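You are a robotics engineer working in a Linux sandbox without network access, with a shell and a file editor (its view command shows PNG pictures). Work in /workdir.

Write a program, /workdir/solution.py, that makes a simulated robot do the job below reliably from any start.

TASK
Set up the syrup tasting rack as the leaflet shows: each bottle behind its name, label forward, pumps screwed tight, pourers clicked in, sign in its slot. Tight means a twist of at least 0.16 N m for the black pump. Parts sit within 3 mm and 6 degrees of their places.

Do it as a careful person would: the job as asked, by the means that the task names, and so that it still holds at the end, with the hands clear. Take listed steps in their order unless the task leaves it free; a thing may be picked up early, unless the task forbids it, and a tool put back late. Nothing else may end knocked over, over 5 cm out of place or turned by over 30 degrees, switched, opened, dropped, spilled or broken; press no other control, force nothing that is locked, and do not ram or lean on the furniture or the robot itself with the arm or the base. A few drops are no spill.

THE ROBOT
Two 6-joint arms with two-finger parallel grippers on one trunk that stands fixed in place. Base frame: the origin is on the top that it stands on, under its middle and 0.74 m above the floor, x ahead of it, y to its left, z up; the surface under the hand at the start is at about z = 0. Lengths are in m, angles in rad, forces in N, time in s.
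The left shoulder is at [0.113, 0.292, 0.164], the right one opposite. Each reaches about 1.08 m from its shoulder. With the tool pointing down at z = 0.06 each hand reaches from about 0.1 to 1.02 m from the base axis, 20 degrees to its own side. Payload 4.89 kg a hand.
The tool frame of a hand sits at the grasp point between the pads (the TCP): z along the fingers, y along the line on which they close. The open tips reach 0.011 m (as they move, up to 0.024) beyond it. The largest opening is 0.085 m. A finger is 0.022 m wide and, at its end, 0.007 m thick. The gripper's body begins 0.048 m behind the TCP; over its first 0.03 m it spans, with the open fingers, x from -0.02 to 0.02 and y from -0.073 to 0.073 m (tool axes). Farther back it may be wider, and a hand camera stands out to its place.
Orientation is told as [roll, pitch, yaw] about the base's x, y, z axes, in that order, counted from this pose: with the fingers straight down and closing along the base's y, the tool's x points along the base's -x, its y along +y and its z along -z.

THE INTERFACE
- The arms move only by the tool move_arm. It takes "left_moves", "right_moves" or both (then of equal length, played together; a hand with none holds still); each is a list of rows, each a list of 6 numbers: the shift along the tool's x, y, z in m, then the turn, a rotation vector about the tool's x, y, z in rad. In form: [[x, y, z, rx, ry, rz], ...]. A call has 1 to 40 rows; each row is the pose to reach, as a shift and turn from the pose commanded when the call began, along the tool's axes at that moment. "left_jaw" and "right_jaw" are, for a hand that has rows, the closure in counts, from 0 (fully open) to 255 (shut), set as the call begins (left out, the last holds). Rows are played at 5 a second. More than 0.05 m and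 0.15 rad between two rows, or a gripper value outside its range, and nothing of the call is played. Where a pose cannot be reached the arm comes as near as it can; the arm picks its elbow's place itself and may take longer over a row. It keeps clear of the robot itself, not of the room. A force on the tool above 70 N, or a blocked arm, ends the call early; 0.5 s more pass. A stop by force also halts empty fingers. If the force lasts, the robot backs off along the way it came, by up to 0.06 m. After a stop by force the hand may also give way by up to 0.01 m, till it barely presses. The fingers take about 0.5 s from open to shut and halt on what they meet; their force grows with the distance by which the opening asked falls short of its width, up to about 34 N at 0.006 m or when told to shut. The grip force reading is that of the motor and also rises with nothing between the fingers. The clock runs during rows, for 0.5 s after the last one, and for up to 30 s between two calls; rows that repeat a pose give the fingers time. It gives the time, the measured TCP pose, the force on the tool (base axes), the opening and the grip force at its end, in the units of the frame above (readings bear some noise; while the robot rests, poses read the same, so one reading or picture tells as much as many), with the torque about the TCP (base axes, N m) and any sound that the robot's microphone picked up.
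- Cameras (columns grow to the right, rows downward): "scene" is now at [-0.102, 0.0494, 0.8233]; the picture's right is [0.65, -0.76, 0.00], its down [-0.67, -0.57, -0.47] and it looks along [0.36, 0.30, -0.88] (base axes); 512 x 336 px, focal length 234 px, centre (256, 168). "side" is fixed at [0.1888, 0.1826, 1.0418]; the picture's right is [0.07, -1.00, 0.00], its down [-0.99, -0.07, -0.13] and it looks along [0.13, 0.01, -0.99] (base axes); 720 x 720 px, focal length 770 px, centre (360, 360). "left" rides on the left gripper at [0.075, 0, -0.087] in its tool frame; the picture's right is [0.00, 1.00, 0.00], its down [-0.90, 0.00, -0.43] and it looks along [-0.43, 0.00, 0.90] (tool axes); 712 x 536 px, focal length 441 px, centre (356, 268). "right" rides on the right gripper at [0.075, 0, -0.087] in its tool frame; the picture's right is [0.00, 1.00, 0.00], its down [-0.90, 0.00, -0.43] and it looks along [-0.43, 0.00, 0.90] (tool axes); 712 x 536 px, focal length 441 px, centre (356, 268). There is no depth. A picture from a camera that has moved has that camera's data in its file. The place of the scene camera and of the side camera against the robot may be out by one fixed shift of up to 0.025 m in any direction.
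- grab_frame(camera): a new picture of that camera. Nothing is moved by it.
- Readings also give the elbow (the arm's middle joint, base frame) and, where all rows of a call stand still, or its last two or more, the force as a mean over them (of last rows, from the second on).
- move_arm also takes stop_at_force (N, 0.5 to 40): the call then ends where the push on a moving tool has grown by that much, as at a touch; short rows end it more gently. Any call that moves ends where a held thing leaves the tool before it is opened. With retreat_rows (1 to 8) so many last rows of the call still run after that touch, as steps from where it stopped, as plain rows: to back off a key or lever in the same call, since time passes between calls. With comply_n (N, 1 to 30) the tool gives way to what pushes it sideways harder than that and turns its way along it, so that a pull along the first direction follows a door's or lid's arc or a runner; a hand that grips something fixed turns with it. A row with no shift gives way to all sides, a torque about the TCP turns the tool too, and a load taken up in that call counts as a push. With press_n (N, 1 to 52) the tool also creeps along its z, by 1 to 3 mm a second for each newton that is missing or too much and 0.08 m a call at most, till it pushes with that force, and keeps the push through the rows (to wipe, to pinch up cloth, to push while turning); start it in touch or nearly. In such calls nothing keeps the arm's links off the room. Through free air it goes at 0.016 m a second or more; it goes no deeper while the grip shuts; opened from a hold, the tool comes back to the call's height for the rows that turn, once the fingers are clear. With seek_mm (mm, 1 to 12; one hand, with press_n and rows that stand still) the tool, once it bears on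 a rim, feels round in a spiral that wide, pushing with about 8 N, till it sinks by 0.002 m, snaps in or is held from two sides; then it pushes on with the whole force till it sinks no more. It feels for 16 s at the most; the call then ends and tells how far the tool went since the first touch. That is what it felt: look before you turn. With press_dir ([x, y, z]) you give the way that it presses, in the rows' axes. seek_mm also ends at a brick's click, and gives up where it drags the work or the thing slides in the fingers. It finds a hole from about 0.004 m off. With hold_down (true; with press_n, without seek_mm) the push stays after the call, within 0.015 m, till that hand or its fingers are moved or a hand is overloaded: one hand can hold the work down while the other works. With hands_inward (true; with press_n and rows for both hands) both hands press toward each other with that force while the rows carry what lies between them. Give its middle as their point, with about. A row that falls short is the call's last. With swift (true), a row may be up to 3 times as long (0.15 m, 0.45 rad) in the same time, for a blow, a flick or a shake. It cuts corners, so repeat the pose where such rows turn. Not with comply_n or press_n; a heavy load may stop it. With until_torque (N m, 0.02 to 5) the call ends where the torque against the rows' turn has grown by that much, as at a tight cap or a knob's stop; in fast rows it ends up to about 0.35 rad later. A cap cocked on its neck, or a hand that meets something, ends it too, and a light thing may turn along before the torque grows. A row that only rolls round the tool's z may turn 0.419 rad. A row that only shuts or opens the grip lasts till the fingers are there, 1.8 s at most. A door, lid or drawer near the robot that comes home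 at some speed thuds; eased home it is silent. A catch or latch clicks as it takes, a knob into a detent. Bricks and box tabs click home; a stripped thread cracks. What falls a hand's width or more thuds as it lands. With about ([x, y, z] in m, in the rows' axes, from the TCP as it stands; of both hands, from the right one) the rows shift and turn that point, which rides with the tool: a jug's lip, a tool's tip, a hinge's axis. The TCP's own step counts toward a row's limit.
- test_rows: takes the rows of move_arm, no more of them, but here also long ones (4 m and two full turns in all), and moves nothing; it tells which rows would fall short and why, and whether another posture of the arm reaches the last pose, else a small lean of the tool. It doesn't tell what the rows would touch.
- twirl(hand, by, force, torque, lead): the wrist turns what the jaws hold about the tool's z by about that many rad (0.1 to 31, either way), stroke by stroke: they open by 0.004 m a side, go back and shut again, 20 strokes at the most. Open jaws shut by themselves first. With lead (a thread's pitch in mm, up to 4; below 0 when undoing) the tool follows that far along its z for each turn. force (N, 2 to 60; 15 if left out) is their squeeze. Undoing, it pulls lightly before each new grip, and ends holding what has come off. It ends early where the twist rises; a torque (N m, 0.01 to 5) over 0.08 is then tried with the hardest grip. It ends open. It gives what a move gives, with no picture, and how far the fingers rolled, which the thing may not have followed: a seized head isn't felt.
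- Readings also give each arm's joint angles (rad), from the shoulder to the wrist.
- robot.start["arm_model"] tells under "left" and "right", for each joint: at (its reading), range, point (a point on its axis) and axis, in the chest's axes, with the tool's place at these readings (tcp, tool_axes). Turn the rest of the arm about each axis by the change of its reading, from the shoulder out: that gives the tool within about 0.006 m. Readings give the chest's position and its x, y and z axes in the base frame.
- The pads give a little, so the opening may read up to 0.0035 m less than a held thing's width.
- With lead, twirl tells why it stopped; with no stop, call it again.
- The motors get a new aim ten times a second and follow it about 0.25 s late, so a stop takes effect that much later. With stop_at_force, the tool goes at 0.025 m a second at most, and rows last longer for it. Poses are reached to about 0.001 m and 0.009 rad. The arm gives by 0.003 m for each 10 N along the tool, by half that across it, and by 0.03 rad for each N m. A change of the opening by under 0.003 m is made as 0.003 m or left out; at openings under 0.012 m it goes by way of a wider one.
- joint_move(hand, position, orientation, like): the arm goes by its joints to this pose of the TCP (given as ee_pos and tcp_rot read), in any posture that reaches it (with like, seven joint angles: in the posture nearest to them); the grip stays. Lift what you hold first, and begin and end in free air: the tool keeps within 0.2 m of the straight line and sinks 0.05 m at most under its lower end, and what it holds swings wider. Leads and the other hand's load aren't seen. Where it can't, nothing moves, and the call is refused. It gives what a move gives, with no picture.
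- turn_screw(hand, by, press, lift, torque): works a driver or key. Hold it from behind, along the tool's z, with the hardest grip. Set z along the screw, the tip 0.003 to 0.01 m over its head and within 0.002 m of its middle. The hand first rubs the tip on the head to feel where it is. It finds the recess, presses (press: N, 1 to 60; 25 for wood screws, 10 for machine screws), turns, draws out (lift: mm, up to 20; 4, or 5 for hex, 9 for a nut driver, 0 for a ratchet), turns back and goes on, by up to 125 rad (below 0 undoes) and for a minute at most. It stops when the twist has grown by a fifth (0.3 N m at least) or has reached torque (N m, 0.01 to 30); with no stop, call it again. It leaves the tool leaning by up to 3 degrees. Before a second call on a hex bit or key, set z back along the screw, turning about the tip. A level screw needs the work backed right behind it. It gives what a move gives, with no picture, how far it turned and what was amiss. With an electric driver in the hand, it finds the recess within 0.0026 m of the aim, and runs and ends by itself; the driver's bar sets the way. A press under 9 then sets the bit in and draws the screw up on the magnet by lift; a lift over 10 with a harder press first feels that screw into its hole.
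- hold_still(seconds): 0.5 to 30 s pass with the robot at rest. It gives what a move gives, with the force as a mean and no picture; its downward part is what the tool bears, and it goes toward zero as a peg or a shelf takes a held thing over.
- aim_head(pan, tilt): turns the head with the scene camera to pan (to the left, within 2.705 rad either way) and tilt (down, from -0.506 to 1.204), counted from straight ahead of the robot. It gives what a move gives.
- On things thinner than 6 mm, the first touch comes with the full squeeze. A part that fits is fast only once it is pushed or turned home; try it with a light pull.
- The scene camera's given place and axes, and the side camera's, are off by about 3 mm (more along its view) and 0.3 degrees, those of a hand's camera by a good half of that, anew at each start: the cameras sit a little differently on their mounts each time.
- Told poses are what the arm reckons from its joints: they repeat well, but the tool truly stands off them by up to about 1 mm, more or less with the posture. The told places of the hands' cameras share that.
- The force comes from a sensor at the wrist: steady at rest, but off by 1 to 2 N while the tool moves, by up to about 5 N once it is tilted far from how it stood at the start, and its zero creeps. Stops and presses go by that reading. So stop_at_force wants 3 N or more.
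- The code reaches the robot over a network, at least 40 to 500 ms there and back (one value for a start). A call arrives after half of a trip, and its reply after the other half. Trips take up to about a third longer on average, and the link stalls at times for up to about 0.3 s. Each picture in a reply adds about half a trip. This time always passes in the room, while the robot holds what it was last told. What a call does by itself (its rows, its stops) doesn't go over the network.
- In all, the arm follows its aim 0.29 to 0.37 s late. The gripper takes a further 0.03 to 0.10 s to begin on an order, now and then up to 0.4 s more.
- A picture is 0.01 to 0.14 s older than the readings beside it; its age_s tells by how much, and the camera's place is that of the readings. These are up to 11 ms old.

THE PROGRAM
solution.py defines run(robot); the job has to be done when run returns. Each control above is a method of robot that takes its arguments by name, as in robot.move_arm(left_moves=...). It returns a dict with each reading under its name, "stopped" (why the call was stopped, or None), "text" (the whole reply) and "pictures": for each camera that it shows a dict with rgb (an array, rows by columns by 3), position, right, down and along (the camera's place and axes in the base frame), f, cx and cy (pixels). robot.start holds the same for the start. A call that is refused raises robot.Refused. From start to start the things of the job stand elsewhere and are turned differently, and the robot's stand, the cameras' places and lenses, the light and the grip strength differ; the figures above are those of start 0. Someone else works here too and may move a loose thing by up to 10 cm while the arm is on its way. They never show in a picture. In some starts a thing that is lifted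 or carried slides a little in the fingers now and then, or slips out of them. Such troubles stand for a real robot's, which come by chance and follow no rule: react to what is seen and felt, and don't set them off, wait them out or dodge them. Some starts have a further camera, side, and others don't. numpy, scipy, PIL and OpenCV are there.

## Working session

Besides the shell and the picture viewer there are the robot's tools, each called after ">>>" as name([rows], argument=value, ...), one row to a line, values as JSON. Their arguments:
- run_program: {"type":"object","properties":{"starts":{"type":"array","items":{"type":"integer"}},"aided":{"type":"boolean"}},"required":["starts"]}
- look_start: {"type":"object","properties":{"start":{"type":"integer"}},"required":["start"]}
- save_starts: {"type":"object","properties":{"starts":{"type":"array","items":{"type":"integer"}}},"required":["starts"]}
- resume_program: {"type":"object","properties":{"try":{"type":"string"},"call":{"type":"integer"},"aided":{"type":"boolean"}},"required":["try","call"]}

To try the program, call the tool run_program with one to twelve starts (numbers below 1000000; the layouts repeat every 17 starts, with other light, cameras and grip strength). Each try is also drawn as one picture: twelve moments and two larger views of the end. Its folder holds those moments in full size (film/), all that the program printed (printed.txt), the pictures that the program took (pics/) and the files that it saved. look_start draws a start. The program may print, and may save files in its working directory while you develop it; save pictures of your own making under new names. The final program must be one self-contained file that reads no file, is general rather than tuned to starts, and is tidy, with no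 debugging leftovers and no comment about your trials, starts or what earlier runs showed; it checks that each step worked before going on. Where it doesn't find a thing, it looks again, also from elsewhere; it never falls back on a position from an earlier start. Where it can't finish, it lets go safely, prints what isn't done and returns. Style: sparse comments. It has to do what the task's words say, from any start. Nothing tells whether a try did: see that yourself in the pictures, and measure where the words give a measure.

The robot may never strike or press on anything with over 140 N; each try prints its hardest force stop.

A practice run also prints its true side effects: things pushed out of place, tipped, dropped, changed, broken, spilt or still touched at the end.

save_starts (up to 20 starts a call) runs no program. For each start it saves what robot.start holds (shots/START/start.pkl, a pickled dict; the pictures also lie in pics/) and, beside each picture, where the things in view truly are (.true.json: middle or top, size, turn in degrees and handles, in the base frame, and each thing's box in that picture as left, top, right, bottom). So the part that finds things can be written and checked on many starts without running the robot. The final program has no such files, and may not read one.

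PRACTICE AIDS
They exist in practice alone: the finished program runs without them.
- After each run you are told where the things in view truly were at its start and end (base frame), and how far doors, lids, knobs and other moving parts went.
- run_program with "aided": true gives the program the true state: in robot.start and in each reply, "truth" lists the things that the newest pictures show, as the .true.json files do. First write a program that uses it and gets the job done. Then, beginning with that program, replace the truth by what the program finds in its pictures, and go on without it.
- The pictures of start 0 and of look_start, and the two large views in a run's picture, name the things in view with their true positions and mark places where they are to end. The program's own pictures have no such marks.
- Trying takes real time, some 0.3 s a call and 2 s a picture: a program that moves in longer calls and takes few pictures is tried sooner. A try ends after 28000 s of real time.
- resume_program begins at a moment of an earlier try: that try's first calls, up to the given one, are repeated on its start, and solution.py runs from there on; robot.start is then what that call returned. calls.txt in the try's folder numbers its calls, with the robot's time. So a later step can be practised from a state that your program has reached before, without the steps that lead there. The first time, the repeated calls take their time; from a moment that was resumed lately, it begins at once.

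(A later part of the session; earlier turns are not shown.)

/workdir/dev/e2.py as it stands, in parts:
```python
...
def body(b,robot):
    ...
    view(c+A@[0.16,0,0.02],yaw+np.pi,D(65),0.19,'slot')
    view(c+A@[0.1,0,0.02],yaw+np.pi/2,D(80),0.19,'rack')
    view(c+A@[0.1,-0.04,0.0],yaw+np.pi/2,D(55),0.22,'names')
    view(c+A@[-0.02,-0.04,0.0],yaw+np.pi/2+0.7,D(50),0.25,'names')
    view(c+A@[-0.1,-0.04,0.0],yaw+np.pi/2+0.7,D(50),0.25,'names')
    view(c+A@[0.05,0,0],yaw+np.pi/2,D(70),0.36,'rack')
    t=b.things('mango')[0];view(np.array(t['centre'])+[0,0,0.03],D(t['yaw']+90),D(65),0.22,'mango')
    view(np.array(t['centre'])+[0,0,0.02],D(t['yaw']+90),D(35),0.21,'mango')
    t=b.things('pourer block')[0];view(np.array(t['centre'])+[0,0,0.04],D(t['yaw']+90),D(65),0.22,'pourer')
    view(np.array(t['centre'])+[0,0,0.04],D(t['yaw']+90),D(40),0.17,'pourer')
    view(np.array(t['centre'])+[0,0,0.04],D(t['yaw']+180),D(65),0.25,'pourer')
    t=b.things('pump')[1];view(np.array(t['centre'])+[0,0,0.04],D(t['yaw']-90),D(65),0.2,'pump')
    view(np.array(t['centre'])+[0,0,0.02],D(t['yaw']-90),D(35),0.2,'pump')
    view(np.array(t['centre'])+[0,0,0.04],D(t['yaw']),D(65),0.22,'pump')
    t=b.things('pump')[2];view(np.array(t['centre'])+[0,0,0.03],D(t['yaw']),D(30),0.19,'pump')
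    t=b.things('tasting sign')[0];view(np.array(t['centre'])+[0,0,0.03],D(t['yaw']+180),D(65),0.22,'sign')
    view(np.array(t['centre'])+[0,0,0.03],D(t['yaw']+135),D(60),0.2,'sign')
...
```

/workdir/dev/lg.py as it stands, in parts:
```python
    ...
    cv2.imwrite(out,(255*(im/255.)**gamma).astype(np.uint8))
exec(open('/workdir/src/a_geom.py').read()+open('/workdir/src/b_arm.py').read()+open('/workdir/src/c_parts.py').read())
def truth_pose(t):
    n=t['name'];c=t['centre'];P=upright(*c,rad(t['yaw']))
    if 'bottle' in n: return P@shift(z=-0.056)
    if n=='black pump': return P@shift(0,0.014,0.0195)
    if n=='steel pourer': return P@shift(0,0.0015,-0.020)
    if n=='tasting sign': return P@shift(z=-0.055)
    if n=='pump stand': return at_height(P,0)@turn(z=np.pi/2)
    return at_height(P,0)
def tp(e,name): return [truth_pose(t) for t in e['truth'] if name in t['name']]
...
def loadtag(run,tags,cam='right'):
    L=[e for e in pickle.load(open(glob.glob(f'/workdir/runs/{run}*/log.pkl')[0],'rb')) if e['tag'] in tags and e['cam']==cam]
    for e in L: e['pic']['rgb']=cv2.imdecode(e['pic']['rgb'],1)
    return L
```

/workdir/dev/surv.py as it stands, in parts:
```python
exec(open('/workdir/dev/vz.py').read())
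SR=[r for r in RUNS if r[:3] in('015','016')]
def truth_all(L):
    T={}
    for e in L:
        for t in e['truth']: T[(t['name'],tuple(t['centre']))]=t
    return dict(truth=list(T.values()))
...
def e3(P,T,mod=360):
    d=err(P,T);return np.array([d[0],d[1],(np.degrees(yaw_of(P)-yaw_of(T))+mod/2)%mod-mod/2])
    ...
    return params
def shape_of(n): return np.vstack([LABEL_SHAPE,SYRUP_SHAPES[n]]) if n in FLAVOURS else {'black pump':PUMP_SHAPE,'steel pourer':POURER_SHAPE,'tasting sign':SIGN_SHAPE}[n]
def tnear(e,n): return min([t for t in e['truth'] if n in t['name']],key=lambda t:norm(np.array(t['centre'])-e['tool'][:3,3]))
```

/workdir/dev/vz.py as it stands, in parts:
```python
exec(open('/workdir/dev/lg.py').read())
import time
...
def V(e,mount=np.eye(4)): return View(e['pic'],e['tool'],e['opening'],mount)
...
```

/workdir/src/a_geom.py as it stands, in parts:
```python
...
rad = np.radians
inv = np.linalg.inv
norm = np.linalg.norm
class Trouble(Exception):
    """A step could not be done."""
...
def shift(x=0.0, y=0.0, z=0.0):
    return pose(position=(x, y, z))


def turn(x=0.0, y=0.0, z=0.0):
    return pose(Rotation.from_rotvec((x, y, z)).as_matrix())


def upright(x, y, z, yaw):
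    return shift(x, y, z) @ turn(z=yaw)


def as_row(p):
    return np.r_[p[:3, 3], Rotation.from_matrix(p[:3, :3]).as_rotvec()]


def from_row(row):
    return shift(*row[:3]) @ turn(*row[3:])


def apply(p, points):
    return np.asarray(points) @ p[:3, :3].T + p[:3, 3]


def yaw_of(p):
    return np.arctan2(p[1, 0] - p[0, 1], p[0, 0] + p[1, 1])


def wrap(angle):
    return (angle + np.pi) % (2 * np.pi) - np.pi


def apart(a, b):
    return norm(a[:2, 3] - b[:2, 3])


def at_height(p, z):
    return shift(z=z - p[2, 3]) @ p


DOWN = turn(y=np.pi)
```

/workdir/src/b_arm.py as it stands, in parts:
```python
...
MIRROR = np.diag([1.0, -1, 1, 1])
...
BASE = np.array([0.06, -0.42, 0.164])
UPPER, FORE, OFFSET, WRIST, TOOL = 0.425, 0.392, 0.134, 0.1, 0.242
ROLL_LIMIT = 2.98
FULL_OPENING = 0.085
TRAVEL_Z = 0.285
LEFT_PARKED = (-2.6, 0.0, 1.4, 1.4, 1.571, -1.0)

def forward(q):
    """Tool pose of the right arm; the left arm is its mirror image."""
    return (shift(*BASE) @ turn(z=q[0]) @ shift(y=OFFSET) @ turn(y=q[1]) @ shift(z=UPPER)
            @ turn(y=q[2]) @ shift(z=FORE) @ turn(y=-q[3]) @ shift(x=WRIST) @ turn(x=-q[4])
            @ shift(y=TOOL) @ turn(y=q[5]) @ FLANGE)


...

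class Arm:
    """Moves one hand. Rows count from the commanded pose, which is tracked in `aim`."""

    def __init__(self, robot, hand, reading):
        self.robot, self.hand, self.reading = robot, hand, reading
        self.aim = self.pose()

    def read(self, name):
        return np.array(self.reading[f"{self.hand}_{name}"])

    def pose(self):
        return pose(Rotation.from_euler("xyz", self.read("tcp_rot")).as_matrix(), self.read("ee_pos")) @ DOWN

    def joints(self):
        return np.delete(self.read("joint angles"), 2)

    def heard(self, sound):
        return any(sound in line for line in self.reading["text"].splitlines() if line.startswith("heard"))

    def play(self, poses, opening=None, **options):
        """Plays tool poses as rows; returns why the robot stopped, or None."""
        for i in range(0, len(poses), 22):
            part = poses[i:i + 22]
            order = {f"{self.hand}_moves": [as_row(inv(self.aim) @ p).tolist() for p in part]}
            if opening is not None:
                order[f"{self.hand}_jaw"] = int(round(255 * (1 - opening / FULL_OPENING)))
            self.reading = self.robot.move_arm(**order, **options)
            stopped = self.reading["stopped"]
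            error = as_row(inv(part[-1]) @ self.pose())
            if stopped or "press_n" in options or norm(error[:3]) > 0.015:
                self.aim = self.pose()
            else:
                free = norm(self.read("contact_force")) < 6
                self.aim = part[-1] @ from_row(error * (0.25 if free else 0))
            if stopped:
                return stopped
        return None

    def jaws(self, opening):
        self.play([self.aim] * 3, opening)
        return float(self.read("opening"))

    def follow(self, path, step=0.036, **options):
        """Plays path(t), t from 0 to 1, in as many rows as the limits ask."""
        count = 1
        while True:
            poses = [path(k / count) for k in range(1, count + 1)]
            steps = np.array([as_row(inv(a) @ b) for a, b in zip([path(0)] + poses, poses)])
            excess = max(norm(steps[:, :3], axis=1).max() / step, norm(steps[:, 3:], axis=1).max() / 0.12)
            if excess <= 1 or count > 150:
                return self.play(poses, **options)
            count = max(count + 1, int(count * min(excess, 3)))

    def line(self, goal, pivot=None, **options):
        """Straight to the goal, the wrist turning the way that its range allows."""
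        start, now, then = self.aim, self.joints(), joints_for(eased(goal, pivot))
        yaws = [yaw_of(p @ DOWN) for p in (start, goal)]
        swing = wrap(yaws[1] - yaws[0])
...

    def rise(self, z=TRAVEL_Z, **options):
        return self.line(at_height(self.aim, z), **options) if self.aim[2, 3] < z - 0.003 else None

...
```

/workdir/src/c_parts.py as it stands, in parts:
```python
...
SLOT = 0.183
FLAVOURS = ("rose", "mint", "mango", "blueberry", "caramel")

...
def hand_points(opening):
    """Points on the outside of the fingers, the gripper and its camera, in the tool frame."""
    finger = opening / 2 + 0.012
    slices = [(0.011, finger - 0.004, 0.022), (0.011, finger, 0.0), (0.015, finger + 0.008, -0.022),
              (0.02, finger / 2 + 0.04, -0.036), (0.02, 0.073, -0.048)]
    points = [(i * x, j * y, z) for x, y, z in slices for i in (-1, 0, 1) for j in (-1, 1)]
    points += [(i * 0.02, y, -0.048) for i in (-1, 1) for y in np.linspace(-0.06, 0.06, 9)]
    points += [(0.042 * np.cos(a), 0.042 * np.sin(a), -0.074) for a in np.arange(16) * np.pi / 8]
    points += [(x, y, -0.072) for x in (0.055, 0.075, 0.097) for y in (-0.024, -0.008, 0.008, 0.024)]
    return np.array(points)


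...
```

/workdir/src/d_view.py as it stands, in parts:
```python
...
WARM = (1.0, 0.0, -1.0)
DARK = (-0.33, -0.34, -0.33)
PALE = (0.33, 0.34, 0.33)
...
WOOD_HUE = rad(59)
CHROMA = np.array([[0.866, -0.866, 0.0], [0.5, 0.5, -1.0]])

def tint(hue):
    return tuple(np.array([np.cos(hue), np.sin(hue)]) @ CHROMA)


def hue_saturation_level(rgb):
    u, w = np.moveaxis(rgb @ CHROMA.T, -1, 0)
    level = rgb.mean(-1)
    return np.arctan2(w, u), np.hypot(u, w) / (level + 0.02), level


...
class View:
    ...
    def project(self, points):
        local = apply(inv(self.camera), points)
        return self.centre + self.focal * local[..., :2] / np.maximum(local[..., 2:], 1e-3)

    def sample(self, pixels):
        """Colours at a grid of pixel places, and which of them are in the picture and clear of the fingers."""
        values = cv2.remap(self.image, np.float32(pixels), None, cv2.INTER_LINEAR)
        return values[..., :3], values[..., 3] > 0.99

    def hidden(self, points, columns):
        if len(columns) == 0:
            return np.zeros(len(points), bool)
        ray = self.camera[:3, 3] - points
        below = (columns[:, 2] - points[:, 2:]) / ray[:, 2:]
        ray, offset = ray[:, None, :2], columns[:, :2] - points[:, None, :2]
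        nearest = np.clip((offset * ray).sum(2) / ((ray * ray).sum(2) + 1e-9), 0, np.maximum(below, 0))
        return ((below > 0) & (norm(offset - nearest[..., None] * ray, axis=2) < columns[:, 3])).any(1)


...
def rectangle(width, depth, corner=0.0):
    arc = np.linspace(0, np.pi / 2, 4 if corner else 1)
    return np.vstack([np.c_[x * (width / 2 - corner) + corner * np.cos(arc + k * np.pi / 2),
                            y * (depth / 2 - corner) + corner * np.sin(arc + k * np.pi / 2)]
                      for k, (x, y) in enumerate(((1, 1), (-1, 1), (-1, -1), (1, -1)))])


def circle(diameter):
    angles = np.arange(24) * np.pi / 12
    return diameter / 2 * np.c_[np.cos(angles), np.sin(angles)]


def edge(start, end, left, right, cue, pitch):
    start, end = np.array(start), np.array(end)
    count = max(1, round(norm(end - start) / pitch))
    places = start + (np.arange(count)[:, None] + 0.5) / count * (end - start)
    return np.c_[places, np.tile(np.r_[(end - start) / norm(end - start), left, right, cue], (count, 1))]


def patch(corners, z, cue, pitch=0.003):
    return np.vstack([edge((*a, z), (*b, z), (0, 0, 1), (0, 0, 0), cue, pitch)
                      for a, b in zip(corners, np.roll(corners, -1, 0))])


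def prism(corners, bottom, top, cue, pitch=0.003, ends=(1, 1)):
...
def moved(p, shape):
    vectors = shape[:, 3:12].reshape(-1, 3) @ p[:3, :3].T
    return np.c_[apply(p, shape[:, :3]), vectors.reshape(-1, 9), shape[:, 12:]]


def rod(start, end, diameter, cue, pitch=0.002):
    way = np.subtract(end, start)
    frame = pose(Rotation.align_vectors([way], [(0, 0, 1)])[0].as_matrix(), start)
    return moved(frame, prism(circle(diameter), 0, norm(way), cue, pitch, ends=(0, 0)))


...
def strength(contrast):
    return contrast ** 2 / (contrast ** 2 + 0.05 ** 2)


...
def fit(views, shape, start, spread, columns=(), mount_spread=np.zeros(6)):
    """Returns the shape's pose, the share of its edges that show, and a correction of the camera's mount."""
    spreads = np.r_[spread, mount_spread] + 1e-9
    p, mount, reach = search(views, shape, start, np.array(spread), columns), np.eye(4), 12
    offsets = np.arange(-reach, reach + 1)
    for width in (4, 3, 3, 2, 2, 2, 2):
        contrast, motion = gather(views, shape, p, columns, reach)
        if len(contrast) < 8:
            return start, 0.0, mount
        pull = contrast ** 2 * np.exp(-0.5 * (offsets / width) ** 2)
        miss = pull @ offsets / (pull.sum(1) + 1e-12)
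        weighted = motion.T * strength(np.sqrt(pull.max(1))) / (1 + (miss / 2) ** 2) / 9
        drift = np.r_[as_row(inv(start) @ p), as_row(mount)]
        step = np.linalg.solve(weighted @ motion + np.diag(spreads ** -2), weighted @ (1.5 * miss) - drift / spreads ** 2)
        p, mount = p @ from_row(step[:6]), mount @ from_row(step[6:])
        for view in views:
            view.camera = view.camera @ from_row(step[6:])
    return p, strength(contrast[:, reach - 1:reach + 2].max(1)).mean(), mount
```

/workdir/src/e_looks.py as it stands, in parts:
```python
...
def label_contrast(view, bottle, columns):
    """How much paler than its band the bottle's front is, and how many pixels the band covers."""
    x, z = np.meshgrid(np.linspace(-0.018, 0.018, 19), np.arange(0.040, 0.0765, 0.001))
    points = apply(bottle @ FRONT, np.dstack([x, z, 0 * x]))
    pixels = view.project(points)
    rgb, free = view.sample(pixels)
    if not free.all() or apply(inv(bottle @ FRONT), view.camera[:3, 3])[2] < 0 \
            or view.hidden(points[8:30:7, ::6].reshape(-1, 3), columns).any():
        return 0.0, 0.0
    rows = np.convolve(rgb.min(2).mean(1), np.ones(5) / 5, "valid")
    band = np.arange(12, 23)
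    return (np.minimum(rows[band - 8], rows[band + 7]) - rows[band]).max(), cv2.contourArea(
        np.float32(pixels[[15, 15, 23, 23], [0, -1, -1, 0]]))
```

```bash
cd /workdir && mkdir -p old && cp -r src old/src1 && mkdir -p fin && cp src/a_geom.py fin/a_geom.py && cp src/d_view.py fin/c_view.py && python - <<'E'
s=open('src/b_arm.py').read()
a=s.index('class Arm:')
head=s[:a].replace('TRAVEL_Z = 0.285\n','').replace('ROLL_LIMIT = 2.98','ROLL_LIMIT = 3.0')
body='''class Arm:
    """Moves one hand. Rows count from the commanded pose, which is tracked in `aim`."""

    def __init__(self, robot, hand, reading):
        self.robot, self.hand, self.reading = robot, hand, reading
        self.aim = self.pose()
        self.clicked = False

    def read(self, name):
        return np.array(self.reading[f"{self.hand}_{name}"])

    def pose(self):
        return pose(Rotation.from_euler("xyz", self.read("tcp_rot")).as_matrix(), self.read("ee_pos")) @ DOWN

    def joints(self):
        return np.delete(self.read("joint angles"), 2)

    def take_reading(self, reading):
        self.reading = reading
        self.clicked |= any(line.startswith("heard") and "snap" in line for line in reading["text"].splitlines())

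    def settle(self):
        self.take_reading(self.robot.hold_still(seconds=0.5))

    def play(self, poses, opening=None, **options):
        """Plays tool poses as rows; returns whether a touch or a twist that was asked for ended them."""
        for i in range(0, len(poses), 22):
            rows = poses[i:i + 22]
            order = {f"{self.hand}_moves": [as_row(inv(self.aim) @ p).tolist() for p in rows]}
            if opening is not None:
                order[f"{self.hand}_jaw"] = int(round(255 * (1 - opening / FULL_OPENING)))
            self.take_reading(self.robot.move_arm(**order, **options))
            stopped = self.reading["stopped"]
            error = as_row(inv(rows[-1]) @ self.pose())
            if stopped or "press_n" in options or norm(error[:3]) > 0.015:
                self.aim = self.pose()
            else:
                free = norm(self.read("contact_force")) < 6
                self.aim = rows[-1] @ from_row(error * (0.25 if free else 0))
            if stopped and ("left the tool" in stopped or not options):
                raise Trouble(stopped)
            if stopped:
                return True
        return False

    def jaws(self, opening):
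        self.play([self.aim] * 3, opening)
        return float(self.read("opening"))

'''+s[s.index('    def follow'):s.index('    def rise')]+'''    def lift(self, by, **options):
        return self.line(shift(z=by) @ self.aim, **options)

    def rise(self, z):
        if self.aim[2, 3] < z - 0.003:
            self.line(at_height(self.aim, z))

    def travel(self, goal, z, pivot=None, opening=None):
        """Up to the height z, across and down to the goal."""
        self.rise(z)
        self.line(at_height(goal, max(z, goal[2, 3])), opening=opening)
        if goal[2, 3] < z - 0.003:
            self.line(goal, pivot)


def park_left(robot, reading):
    left = Arm(robot, "left", reading)
    start = left.joints()
    left.follow(lambda t: MIRROR @ forward(start + t * (LEFT_PARKED - start)) @ MIRROR)
    return left.reading
'''
open('fin/b_arm.py','w').write(head+body)
v=open('fin/c_view.py').read()
a=v.index('HUES =');b=v.index('CHROMA =')
v=v[:a]+v[b:]
v=v.replace("0, np.maximum(below, 0))","0, np.clip(below, 0, 1))")
v=v.replace("strength(contrast[:, reach - 1:reach + 2].max(1)).mean(), mount","strength(contrast[:, reach - 1:reach + 2].max(1)).sum() / (len(contrast) + 10), mount")
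open('fin/c_view.py','w').write(v)
E
cat > fin/d_things.py <<'E'


# ---------------------------------------------------------------- finding things on the table

CELL = 0.0025
TABLE = np.stack(np.meshgrid(np.arange(-0.1, 0.8, CELL), np.arange(-0.3, 0.65, CELL)), -1)


def flat(xy, yaw, z=0.0):
    return xy, xy, z, 0, 0, yaw


def coloured(hue, tolerance, least, most=9.0):
    def test(rgb):
        hues, saturation, level = hue_saturation_level(rgb)
        return (abs(wrap(hues - rad(hue))) < rad(tolerance)) & (saturation > least) & (saturation < most) & (level > 0.22)
    return test


def is_black(rgb):
    _, saturation, level = hue_saturation_level(rgb)
    return (level < 0.42) & (saturation < 0.25)


def chart(views, z, test):
    """How well the views agree, from -1 to 1, that the points at this height pass the test."""
    points = np.dstack([TABLE, np.full(TABLE.shape[:2], z)])
    votes = count = 0
    for view in views:
        rgb, free = view.sample(view.project(points))
        free &= rgb.min(-1) < 1.15
        votes, count = votes + free * (2.0 * test(rgb) - 1), count + free
    return np.float32(votes / (count + 0.7))


def scan(values, size, holes, yaws, columns):
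    """Where a slab of this size with square holes (x, width) best matches the chart, outside the columns."""
    cells = int((np.hypot(*size) / 2 + 0.017) / CELL)
    grid = CELL * np.stack(np.meshgrid(*[np.arange(-cells, cells + 1)] * 2), -1)
    barred = np.zeros(values.shape, bool)
    for column in columns:
        barred |= norm(TABLE - column[:2], axis=2) < column[3] + 0.012
    best = (-9.0, None)
    for yaw in yaws:
        local = grid @ turn(z=yaw)[:2, :2]
        inside, near = ((abs(local) < np.array(size) / 2 + margin).all(2) for margin in (0, 0.012))
        for x, width in holes:
            inside &= (abs(local - (x, 0)) > width / 2).any(2)
        kernel = inside / inside.sum() - (near & ~inside) / (near & ~inside).sum()
        score = cv2.filter2D(values, -1, np.float32(kernel), borderType=cv2.BORDER_CONSTANT) - 9 * barred
        cell = np.unravel_index(np.argmax(score), score.shape)
        if score[cell] > best[0]:
            best = (score[cell], upright(*TABLE[cell], 0, yaw))
    return best[1]


def best_fit(views, shape, starts, spread, columns, enough=0.55):
    """Fits from one start after another till one is good; None where none shows the shape."""
    best, best_share = None, 0.33
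    for start in starts:
        p, share, _ = fit(views, shape, start, spread, columns)
        if share > best_share:
            best, best_share = p, share
        if share > enough:
            break
    return best


def candidates(values, size, holes, yaws, columns):
    columns = list(columns)
    for _ in range(4):
        p = scan(values, size, holes, yaws, columns)
        columns.append((*p[:3, 3], 0.008))
        yield p


# ---------------------------------------------------------------- the things
# Each thing's frame has its front along -y. Columns (x, y, radius, top) stand for its bulk.

POCKETS = (-0.180, -0.108, -0.036, 0.036, 0.108)
SLOT = 0.183
SYRUPS = {"rose": (16, 25, 0.12), "mint": (168, 25, 0.1), "mango": (75, 9, 0.2),
          "blueberry": (274, 25, 0.1), "caramel": (53, 10, 0.1, 0.34)}
is_wood = coloured(59, 8, 0.27)


def row_of_columns(half, radius, top):
    return [(x, 0, radius, top) for x in np.linspace(-half, half, int(2 * half / radius) + 2)]


def placed_columns(p, columns):
    columns = np.array(columns, float)
    return np.c_[apply(p, columns[:, [0, 1, 3]]), columns[:, 2]]


@dataclass(frozen=True, eq=False)
class Holder:
    name: str
    size: tuple
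    level: float        # where its wood is looked for
    places: tuple
    hole: float
    shape: np.ndarray
    columns: list


RACK = Holder("rack", (0.44, 0.08), 0.04, POCKETS, 0.052, np.vstack(
    [prism(rectangle(0.44, 0.08), 0.02, 0.04, WARM, 0.006, ends=(0, 1)),
     patch(rectangle(0.066, 0.005) + (SLOT, 0), 0.038, COOL, 0.006)]
    + [patch(rectangle(0.0515, 0.0515) + (x, 0), 0.038, COOL, 0.006) for x in POCKETS]),
    row_of_columns(0.18, 0.042, 0.04))
STAND = Holder("pump stand", (0.194, 0.04), 0.103, (-0.068, 0.0, 0.068), 0.03,
               prism(rectangle(0.194, 0.04, 0.004), 0.098, 0.103, WARM, 0.005), row_of_columns(0.075, 0.024, 0.103))
BLOCK = Holder("pourer block", (0.12, 0.044), 0.025, (-0.033, 0.033), 0.024,
               prism(rectangle(0.12, 0.044, 0.004), 0.0, 0.025, WARM, 0.004), row_of_columns(0.04, 0.024, 0.025))
REST = Holder("sign rest", (0.08, 0.045), 0.015, (0.0,), 0.0, np.vstack(
    [prism(rectangle(0.08, 0.05), 0.0, 0.006, WARM, 0.004, ends=(1, 0)),
     prism(rectangle(0.08, 0.027), 0.012, 0.026, WARM, 0.004, ends=(0, 1))]), row_of_columns(0.02, 0.022, 0.026))
HOLDERS = (RACK, STAND, BLOCK, REST)
ROBOT_COLUMNS = np.array([(0, 0, 1.0, 0.03), (BASE[0], -BASE[1], 0.23, 0.06)])


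def grips(height, *yaws, lean=0.0):
    return [upright(0, 0, height, rad(yaw)) @ turn(y=lean) @ DOWN for yaw in yaws]


@dataclass(frozen=True, eq=False)
class Kind:
    grips: list         # tool poses in the part's frame, best first
    opening: float
    width: float
    holder: Holder
    rest: float         # height of its origin where it is supplied
    seat: float         # height of its origin where it bears in the rack
    mouth: float        # height of the opening that it enters
    depth: float        # how far it goes in
    touch: float        # the push that tells that it bears
    play: tuple         # how it may slide in the fingers, in the tool's axes
    shape: np.ndarray
    columns: list


FRONT = shift(y=-0.025) @ turn(x=np.pi / 2)
BOTTLE = Kind(grips(0.118, 90, 75, 105, 60, 120), 0.05, 0.024, None, 0.0, 0.01, 0.04, 0.03, 9,
              (0.002, 0.0007, 0.003, 0.004, 0.03, 0.05),
              moved(FRONT, np.vstack([patch(rectangle(0.041, 0.0385) + (0, 0.0513), 0, PALE, 0.002),
                                      patch(rectangle(0.041, 0.0076) + (0, 0.059), 0, DARK, 0.002)])),
              [(0, 0, 0.031, 0.085), (0, 0, 0.013, 0.112)])
PUMP = Kind(grips(0.026, -90, -110, -70, 90, 70, 110), 0.055, 0.034, STAND, 0.103, 0.1142, 0.122, 0.088, 5,
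            (0.002, 0.0007, 0.003, 0.004, 0.03, 0.1),
            np.vstack([prism(circle(0.034), 0.0, 0.0195, DARK), prism(circle(0.021), 0.039, 0.041, DARK, ends=(0, 1)),
                       rod((0, -0.015, 0.0346), (0, -0.042, 0.0346), 0.0066, DARK, 0.0015)]),
            [(0, 0, 0.017, 0.022), (0, 0, 0.011, 0.042), (0, -0.025, 0.006, 0.042), (0, -0.042, 0.006, 0.042)])
POURER = Kind(grips(0.025, -90, -110, -70, -130, -50, -150, -30, -170, -10, 170, 10), 0.044, 0.028, BLOCK,
              0.025, 0.123, 0.122, 0.018, 5, (0.0015, 0.0007, 0.002, 0.004, 0.02, 0.15),
              np.vstack([prism(circle(0.0282), 0.0, 0.011, STEEL),
                         rod((0, 0, 0.028), (0, -0.0047, 0.04), 0.007, STEEL, 0.001),
                         rod((0, -0.0047, 0.04), (0, -0.0134, 0.055), 0.0057, STEEL, 0.001)]),
              [(0, 0, 0.014, 0.016), (0, -0.008, 0.011, 0.058)])
SIGN = Kind(grips(0.106, 0, 180) + grips(0.106, 180, lean=0.35), 0.03, 0.004, REST, 0.006, 0.01, 0.04, 0.03, 5,
            (0.002, 0.0005, 0.002, 0.004, 0.02, 0.005),
            np.vstack([prism(rectangle(0.064, 0.004), 0.0, 0.11, DARK, 0.006)]
                      + [prism(rectangle(0.064, 0.002), 0.0, 0.11, DARK, 0.0003)[lambda s: 0] if False else
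                         edge((x, -0.001, z), (x, 0.001, z), *faces, DARK, 0.0002) for x, z, faces in (
                             (0.032, 0.0, ((1, 0, 0), (0, 0, -1))), (-0.032, 0.0, ((0, 0, -1), (-1, 0, 0))),
                             (0.032, 0.11, ((0, 0, 1), (1, 0, 0))), (-0.032, 0.11, ((-1, 0, 0), (0, 0, 1))))]),
            row_of_columns(0.029, 0.004, 0.11))


@dataclass(eq=False)
class Part:
    name: str
    kind: Kind
    along: float                # its place along the rack
    pose: np.ndarray = None
    views: tuple = ()           # pictures of it where it now stands
    done: bool = False

    @property
    def syrup(self):
        return patch(rectangle(0.0453, 0.0453, 0.0042), 0.0687, tint(rad(SYRUPS[self.name][0])), 0.002)

    @property
    def shape(self):
        return np.vstack([self.syrup, self.kind.shape]) if self.kind is BOTTLE else self.kind.shape


def label_contrast(view, bottle, columns):
    """How much paler than its band the bottle's front is, and how many pixels the band covers."""
    x, z = np.meshgrid(np.linspace(-0.018, 0.018, 19), np.arange(0.040, 0.0765, 0.001))
    points = apply(bottle @ FRONT, np.dstack([x, z, 0 * x]))
    pixels = view.project(points)
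    rgb, free = view.sample(pixels)
    behind = apply(inv(bottle @ FRONT), view.camera[:3, 3])[2] < 0
    if behind or not free.all() or view.hidden(points[8:30:7, ::6].reshape(-1, 3), columns).any():
        return 0.0, 0.0
    rows, band = np.convolve(rgb.min(2).mean(1), np.ones(5) / 5, "valid"), np.arange(12, 23)
    area = cv2.contourArea(np.float32(pixels[[15, 15, 23, 23], [0, -1, -1, 0]]))
    return (np.minimum(rows[band - 8], rows[band + 7]) - rows[band]).max(), area


def hand_points(opening):
    """Points on the outside of the fingers, the gripper and its camera, in the tool frame."""
    finger = opening / 2 + 0.012
    slices = [(0.011, finger - 0.004, 0.022), (0.011, finger, 0.0), (0.015, finger + 0.008, -0.022),
              (0.02, finger / 2 + 0.04, -0.036), (0.02, 0.073, -0.048)]
    points = [(i * x, j * y, z) for x, y, z in slices for i in (-1, 0, 1) for j in (-1, 1)]
    points += [(i * 0.02, y, -0.048) for i in (-1, 1) for y in np.linspace(-0.06, 0.06, 9)]
    points += [(0.042 * np.cos(a), 0.042 * np.sin(a), -0.074) for a in np.arange(16) * np.pi / 8]
    points += [(x, y, -0.072) for x in (0.055, 0.075, 0.097) for y in (-0.024, -0.008, 0.008, 0.024)]
    return np.array(points)


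def clearance(tool, opening, columns):
    points = apply(tool, hand_points(opening))[:, None]
    beside = norm(points[..., :2] - columns[:, :2], axis=2) - columns[:, 3]
    return np.maximum(beside, points[..., 2] - columns[:, 2]).min()
E
python - <<'E'
s=open('/workdir/fin/d_things.py').read()
s=s.replace('''[prism(rectangle(0.064, 0.002), 0.0, 0.11, DARK, 0.0003)[lambda s: 0] if False else
                         edge(''','[edge(')
open('/workdir/fin/d_things.py','w').write(s)
v=open('/workdir/fin/c_view.py').read()
v=v.replace("DARK = (-0.33","COOL = (-1.0, 0.0, 1.0)\nSTEEL = (-1.0, 0.0, 0.2)\nDARK = (-0.33")
open('/workdir/fin/c_view.py','w').write(v)
E
cat > fin/e_scene.py <<'E'


# ---------------------------------------------------------------- what is known of the table

MOUNT_SPREAD = (0.002, 0.002, 0.003, 0.004, 0.004, 0.004)


class Scene:
    def __init__(self):
        self.mount, self.calibrated = np.eye(4), False
        self.holders = {}
        self.parts = ([Part(name, BOTTLE, x) for name, x in zip(SYRUPS, POCKETS)]
                      + [Part(f"{name} pump", PUMP, x) for name, x in list(zip(SYRUPS, POCKETS))[::2]]
                      + [Part(f"{name} pourer", POURER, x) for name, x in list(zip(SYRUPS, POCKETS))[1::2]]
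                      + [Part("sign", SIGN, SLOT)])

    def seat(self, part):
        return self.holders[RACK] @ shift(part.along, 0, part.kind.seat)

    def seated(self, part):
        return part.pose is not None and norm((part.pose - self.seat(part))[:3, 3]) < 0.014

    def columns(self, without=None):
        things = list(self.holders.items()) + [(part, part.pose) for part in self.parts]
        return np.vstack([ROBOT_COLUMNS] + [placed_columns(p, getattr(thing, "kind", thing).columns)
                                            for thing, p in things if thing is not without and p is not None])

    def top(self, without=None):
        return self.columns(without)[len(ROBOT_COLUMNS):, 2].max(initial=0.15)

    def move_holder(self, holder, p):
        if holder is RACK and RACK in self.holders:
            for part in filter(self.seated, self.parts):
                part.pose = p @ inv(self.holders[RACK]) @ part.pose
        self.holders[holder] = p

    def find_holder(self, views, holder, taken):
        known = self.holders.get(holder)
        p = None if known is None else best_fit(views, holder.shape, [known], flat(0.002, 0.01), self.columns(holder))
        if p is None:
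            yaws = np.arange(0, 2 * np.pi if holder is RACK else np.pi, 0.02 / max(holder.size[0], 0.2))
            starts = candidates(chart(views, holder.level, is_wood), holder.size,
                                [(x, holder.hole) for x in holder.places], yaws, taken)
            p = best_fit(views, holder.shape, starts, flat(0.003, 0.008 / holder.size[0]), ())
        if p is not None and holder is RACK and not self.calibrated:
            p, _, self.mount = fit(views, holder.shape, p, flat(0.001, 0.003), mount_spread=MOUNT_SPREAD)
            self.calibrated = True
        return p

    def find_part(self, views, part):
        kind, columns = part.kind, self.columns(part)
        places = [self.seat(part)] if part.views else []
        if kind is BOTTLE:
            p = best_fit(views, part.syrup, places, flat(0.002, 0.02), columns)
            if p is None:
                values = chart(views, 0.069, coloured(*SYRUPS[part.name]))
                starts = candidates(values, (0.045, 0.045), (), rad(np.arange(0, 90, 10)), columns)
                p = best_fit(views, part.syrup, starts, flat(0.006, 0.25), columns, enough=0.48)
            return None if p is None else self.label_forward(part, p, views)
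        if kind.holder in self.holders:
            holder = self.holders[kind.holder]
            if kind is SIGN and np.cos(yaw_of(holder) - yaw_of(self.holders[RACK])) < 0:
                holder = holder @ turn(z=np.pi)
            others = [other.pose for other in self.parts if other.kind is kind and other.pose is not None]
            places += [p for p in (holder @ shift(x, 0, kind.rest) for x in kind.holder.places)
                       if all(apart(p, other) > 0.02 for other in others)]
        for place in places:
            p = self.find_at(sorted(views, key=lambda view: apart(view.camera, place))[:4], part, place)
            if p is not None:
                return p
        return None

    def find_at(self, views, part, place):
        """The part near this place, however it is turned."""
        if part.kind is SIGN:
            return best_fit(views, part.shape, [place], flat(0.003, 0.03), self.columns(part))
        starts = [place @ turn(z=rad(yaw)) for yaw in (0, 180, 90, 270, 30, 60, 120, 150, 210, 240, 300, 330)]
        spread = flat(0.0015, 0.15, 0.004 * (apart(place, self.seat(part)) < 0.01))
        return best_fit(views, part.shape, starts, spread, self.columns(part), enough=0.62)

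    def label_forward(self, part, p, views):
        """The bottle's pose with its front on the face most likely to bear the label."""
        def evidence(face):
            seen = [label_contrast(view, face, self.columns(part)) for view in views]
            return sum(min(area, 400) * (np.clip(contrast, 0, 0.2) - 0.07) for contrast, area in seen if area > 60)
        return max((p @ turn(z=k * np.pi / 2) for k in range(4)), key=evidence)

    def update(self, views, held=None):
        """Finds the holders and the loose parts anew; returns whether all were found."""
        taken = ROBOT_COLUMNS
        for holder in HOLDERS:
            p = self.find_holder(views, holder, taken)
            if p is not None:
                self.move_holder(holder, p)
                taken = np.vstack([taken, placed_columns(p, holder.columns)])
            elif holder is RACK:
                return False
            else:
                self.holders.pop(holder, None)
        loose = [part for part in self.parts if not part.done and part is not held]
        for part in loose:
            part.pose = None
        for part in loose:
            part.pose, part.views = self.find_part(views, part), tuple(views)
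        return all(part.pose is not None for part in loose)

    def recheck(self, part, view):
        """Refits the part in a new picture; returns whether it is as it was thought to be."""
        before, columns = part.pose, self.columns(part)
        if part.kind is BOTTLE:
            fits = [fit([view], shape, before, flat(0.003, 0.05), columns)[:2] for shape in (part.syrup, part.shape)]
            p, share = max(fits, key=lambda result: result[1])
            part.views += (view,)
            part.pose = self.label_forward(part, p, part.views) if share > 0.33 else None
        else:
            part.pose = self.find_at([view], part, before)
        if part.pose is None:
            raise Trouble("it is not where it was")
        return apart(part.pose, before) < 0.004 and abs(wrap(yaw_of(part.pose) - yaw_of(before))) < 0.1
E
cat > dev/fz.py <<'E'
exec(open('/workdir/dev/lg.py').read().replace("exec(open('/workdir/src/a_geom.py').read()+open('/workdir/src/b_arm.py').read()+open('/workdir/src/c_parts.py').read())","exec(''.join(open(f).read() for f in sorted(glob.glob('/workdir/fin/[a-z]_*.py'))))"))
_s=open('/workdir/dev/vz.py').read();import time
exec(_s[_s.index('def V('):])
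_s=open('/workdir/dev/surv.py').read()
exec(_s[_s.index('SR='):_s.index('def shape_of')]);exec(_s[_s.index('def tnear'):])
FLAVOURS=tuple(SYRUPS)
def tname(part): return {BOTTLE:part.name,PUMP:'black pump',POURER:'steel pourer',SIGN:'tasting sign'}[part.kind]
def perr(part,P,T):
    c=tp(T,tname(part))
    if P is None or not c: return None
    return e3(P,min(c,key=lambda Q:norm(Q[:3,3]-P[:3,3])))
E
cat > /tmp/a.py <<'E'
exec(open('/workdir/dev/fz.py').read())
for r in SR[:14]:
    L=loadtag(r,['survey']);T=truth_all(L);views=[V(e) for e in L];t0=time.time()
    sc=Scene();ok=sc.update(views)
    E=[(p.name,perr(p,p.pose,T)) for p in sc.parts]
    print(r,ok,len(sc.holders),'%.1f'%(time.time()-t0),[(n,e) for n,e in E if e is None or abs(e).max()>2.5])
E
python /tmp/a.py
```

```text
015_start55 True 4 4.7 [('mango', array([ -0.6,   0.2, -90.9])), ('blueberry', array([ -0.7,   0.3, 179.4])), ('caramel', array([  -0.8,    0.1, -179.7]))]
015_start60 True 4 6.9 [('blueberry', array([  1. ,  -1.7, 179.6])), ('mint pourer', array([ 2.1,  0.7, -4.8]))]
015_start62 True 4 4.9 [('mint', array([  0.2,   0.3, -89.4])), ('blueberry', array([ -0.2,   0.2, 180. ]))]
015_start64 True 4 4.9 [('blueberry', array([  0.1,   1.1, 178.8]))]
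016_start101 True 4 6.5 [('rose', array([  0.1,   1. , -89.9])), ('mint', array([   0.4,    0.7, -179.7])), ('blueberry', array([   0.8,    0.8, -179.6])), ('mint pourer', array([ 0.8,  2.2, -4.4])), ('blueberry pourer', array([ 1. ,  0.5, -2.8]))]
016_start102 True 4 5.5 [('caramel', array([ -0.9,   0.5, 180. ])), ('blueberry pourer', array([  1. ,   0.9, -25.9]))]
016_start103 True 4 7.5 [('blueberry', array([ -2.1,   0.6, 179.7])), ('caramel', array([ -0.8,  -0.9, 179.9]))]
016_start104 True 4 10.4 []
016_start105 True 4 5.9 [('rose', array([ -0.3,   0.8, -89.7])), ('mint', array([ -0.8,  -0.9, -89.7])), ('blueberry', array([ -0.2,   1. , -90.4])), ('caramel', array([ -0.5,   1.8, 179.7]))]
016_start106 True 4 5.9 [('mint', array([  0.7,  -0.2, 179.7])), ('mango', array([  0. ,   0.2, -90.9])), ('blueberry', array([ -0.6,  -0.2, 179.2])), ('caramel', array([  -0.4,    0. , -179.8]))]
016_start107 True 4 5.0 [('rose', array([  0.6,   0.8, -89.6])), ('mango', array([  1. ,  -0.4, 179.8])), ('blueberry', array([  0.4,  -0.8, -89.9])), ('mint pourer', array([0.4, 0.1, 3.3]))]
016_start108 True 4 6.8 [('blueberry', array([  1. ,   0.1, -90.3])), ('mint pourer', array([ 1.7,  1.3, -2.9]))]
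016_start109 True 4 6.2 [('rose', array([  0.6,   0.4, -90. ])), ('mango', array([  0.5,   0.2, -89.8])), ('blueberry', array([  0.3,  -0.3, -89.9]))]
016_start110 True 4 6.1 [('rose', array([ -0.2,  -0.1, -90.3])), ('blueberry', array([ -0.3,  -0. , -90.3]))]
```

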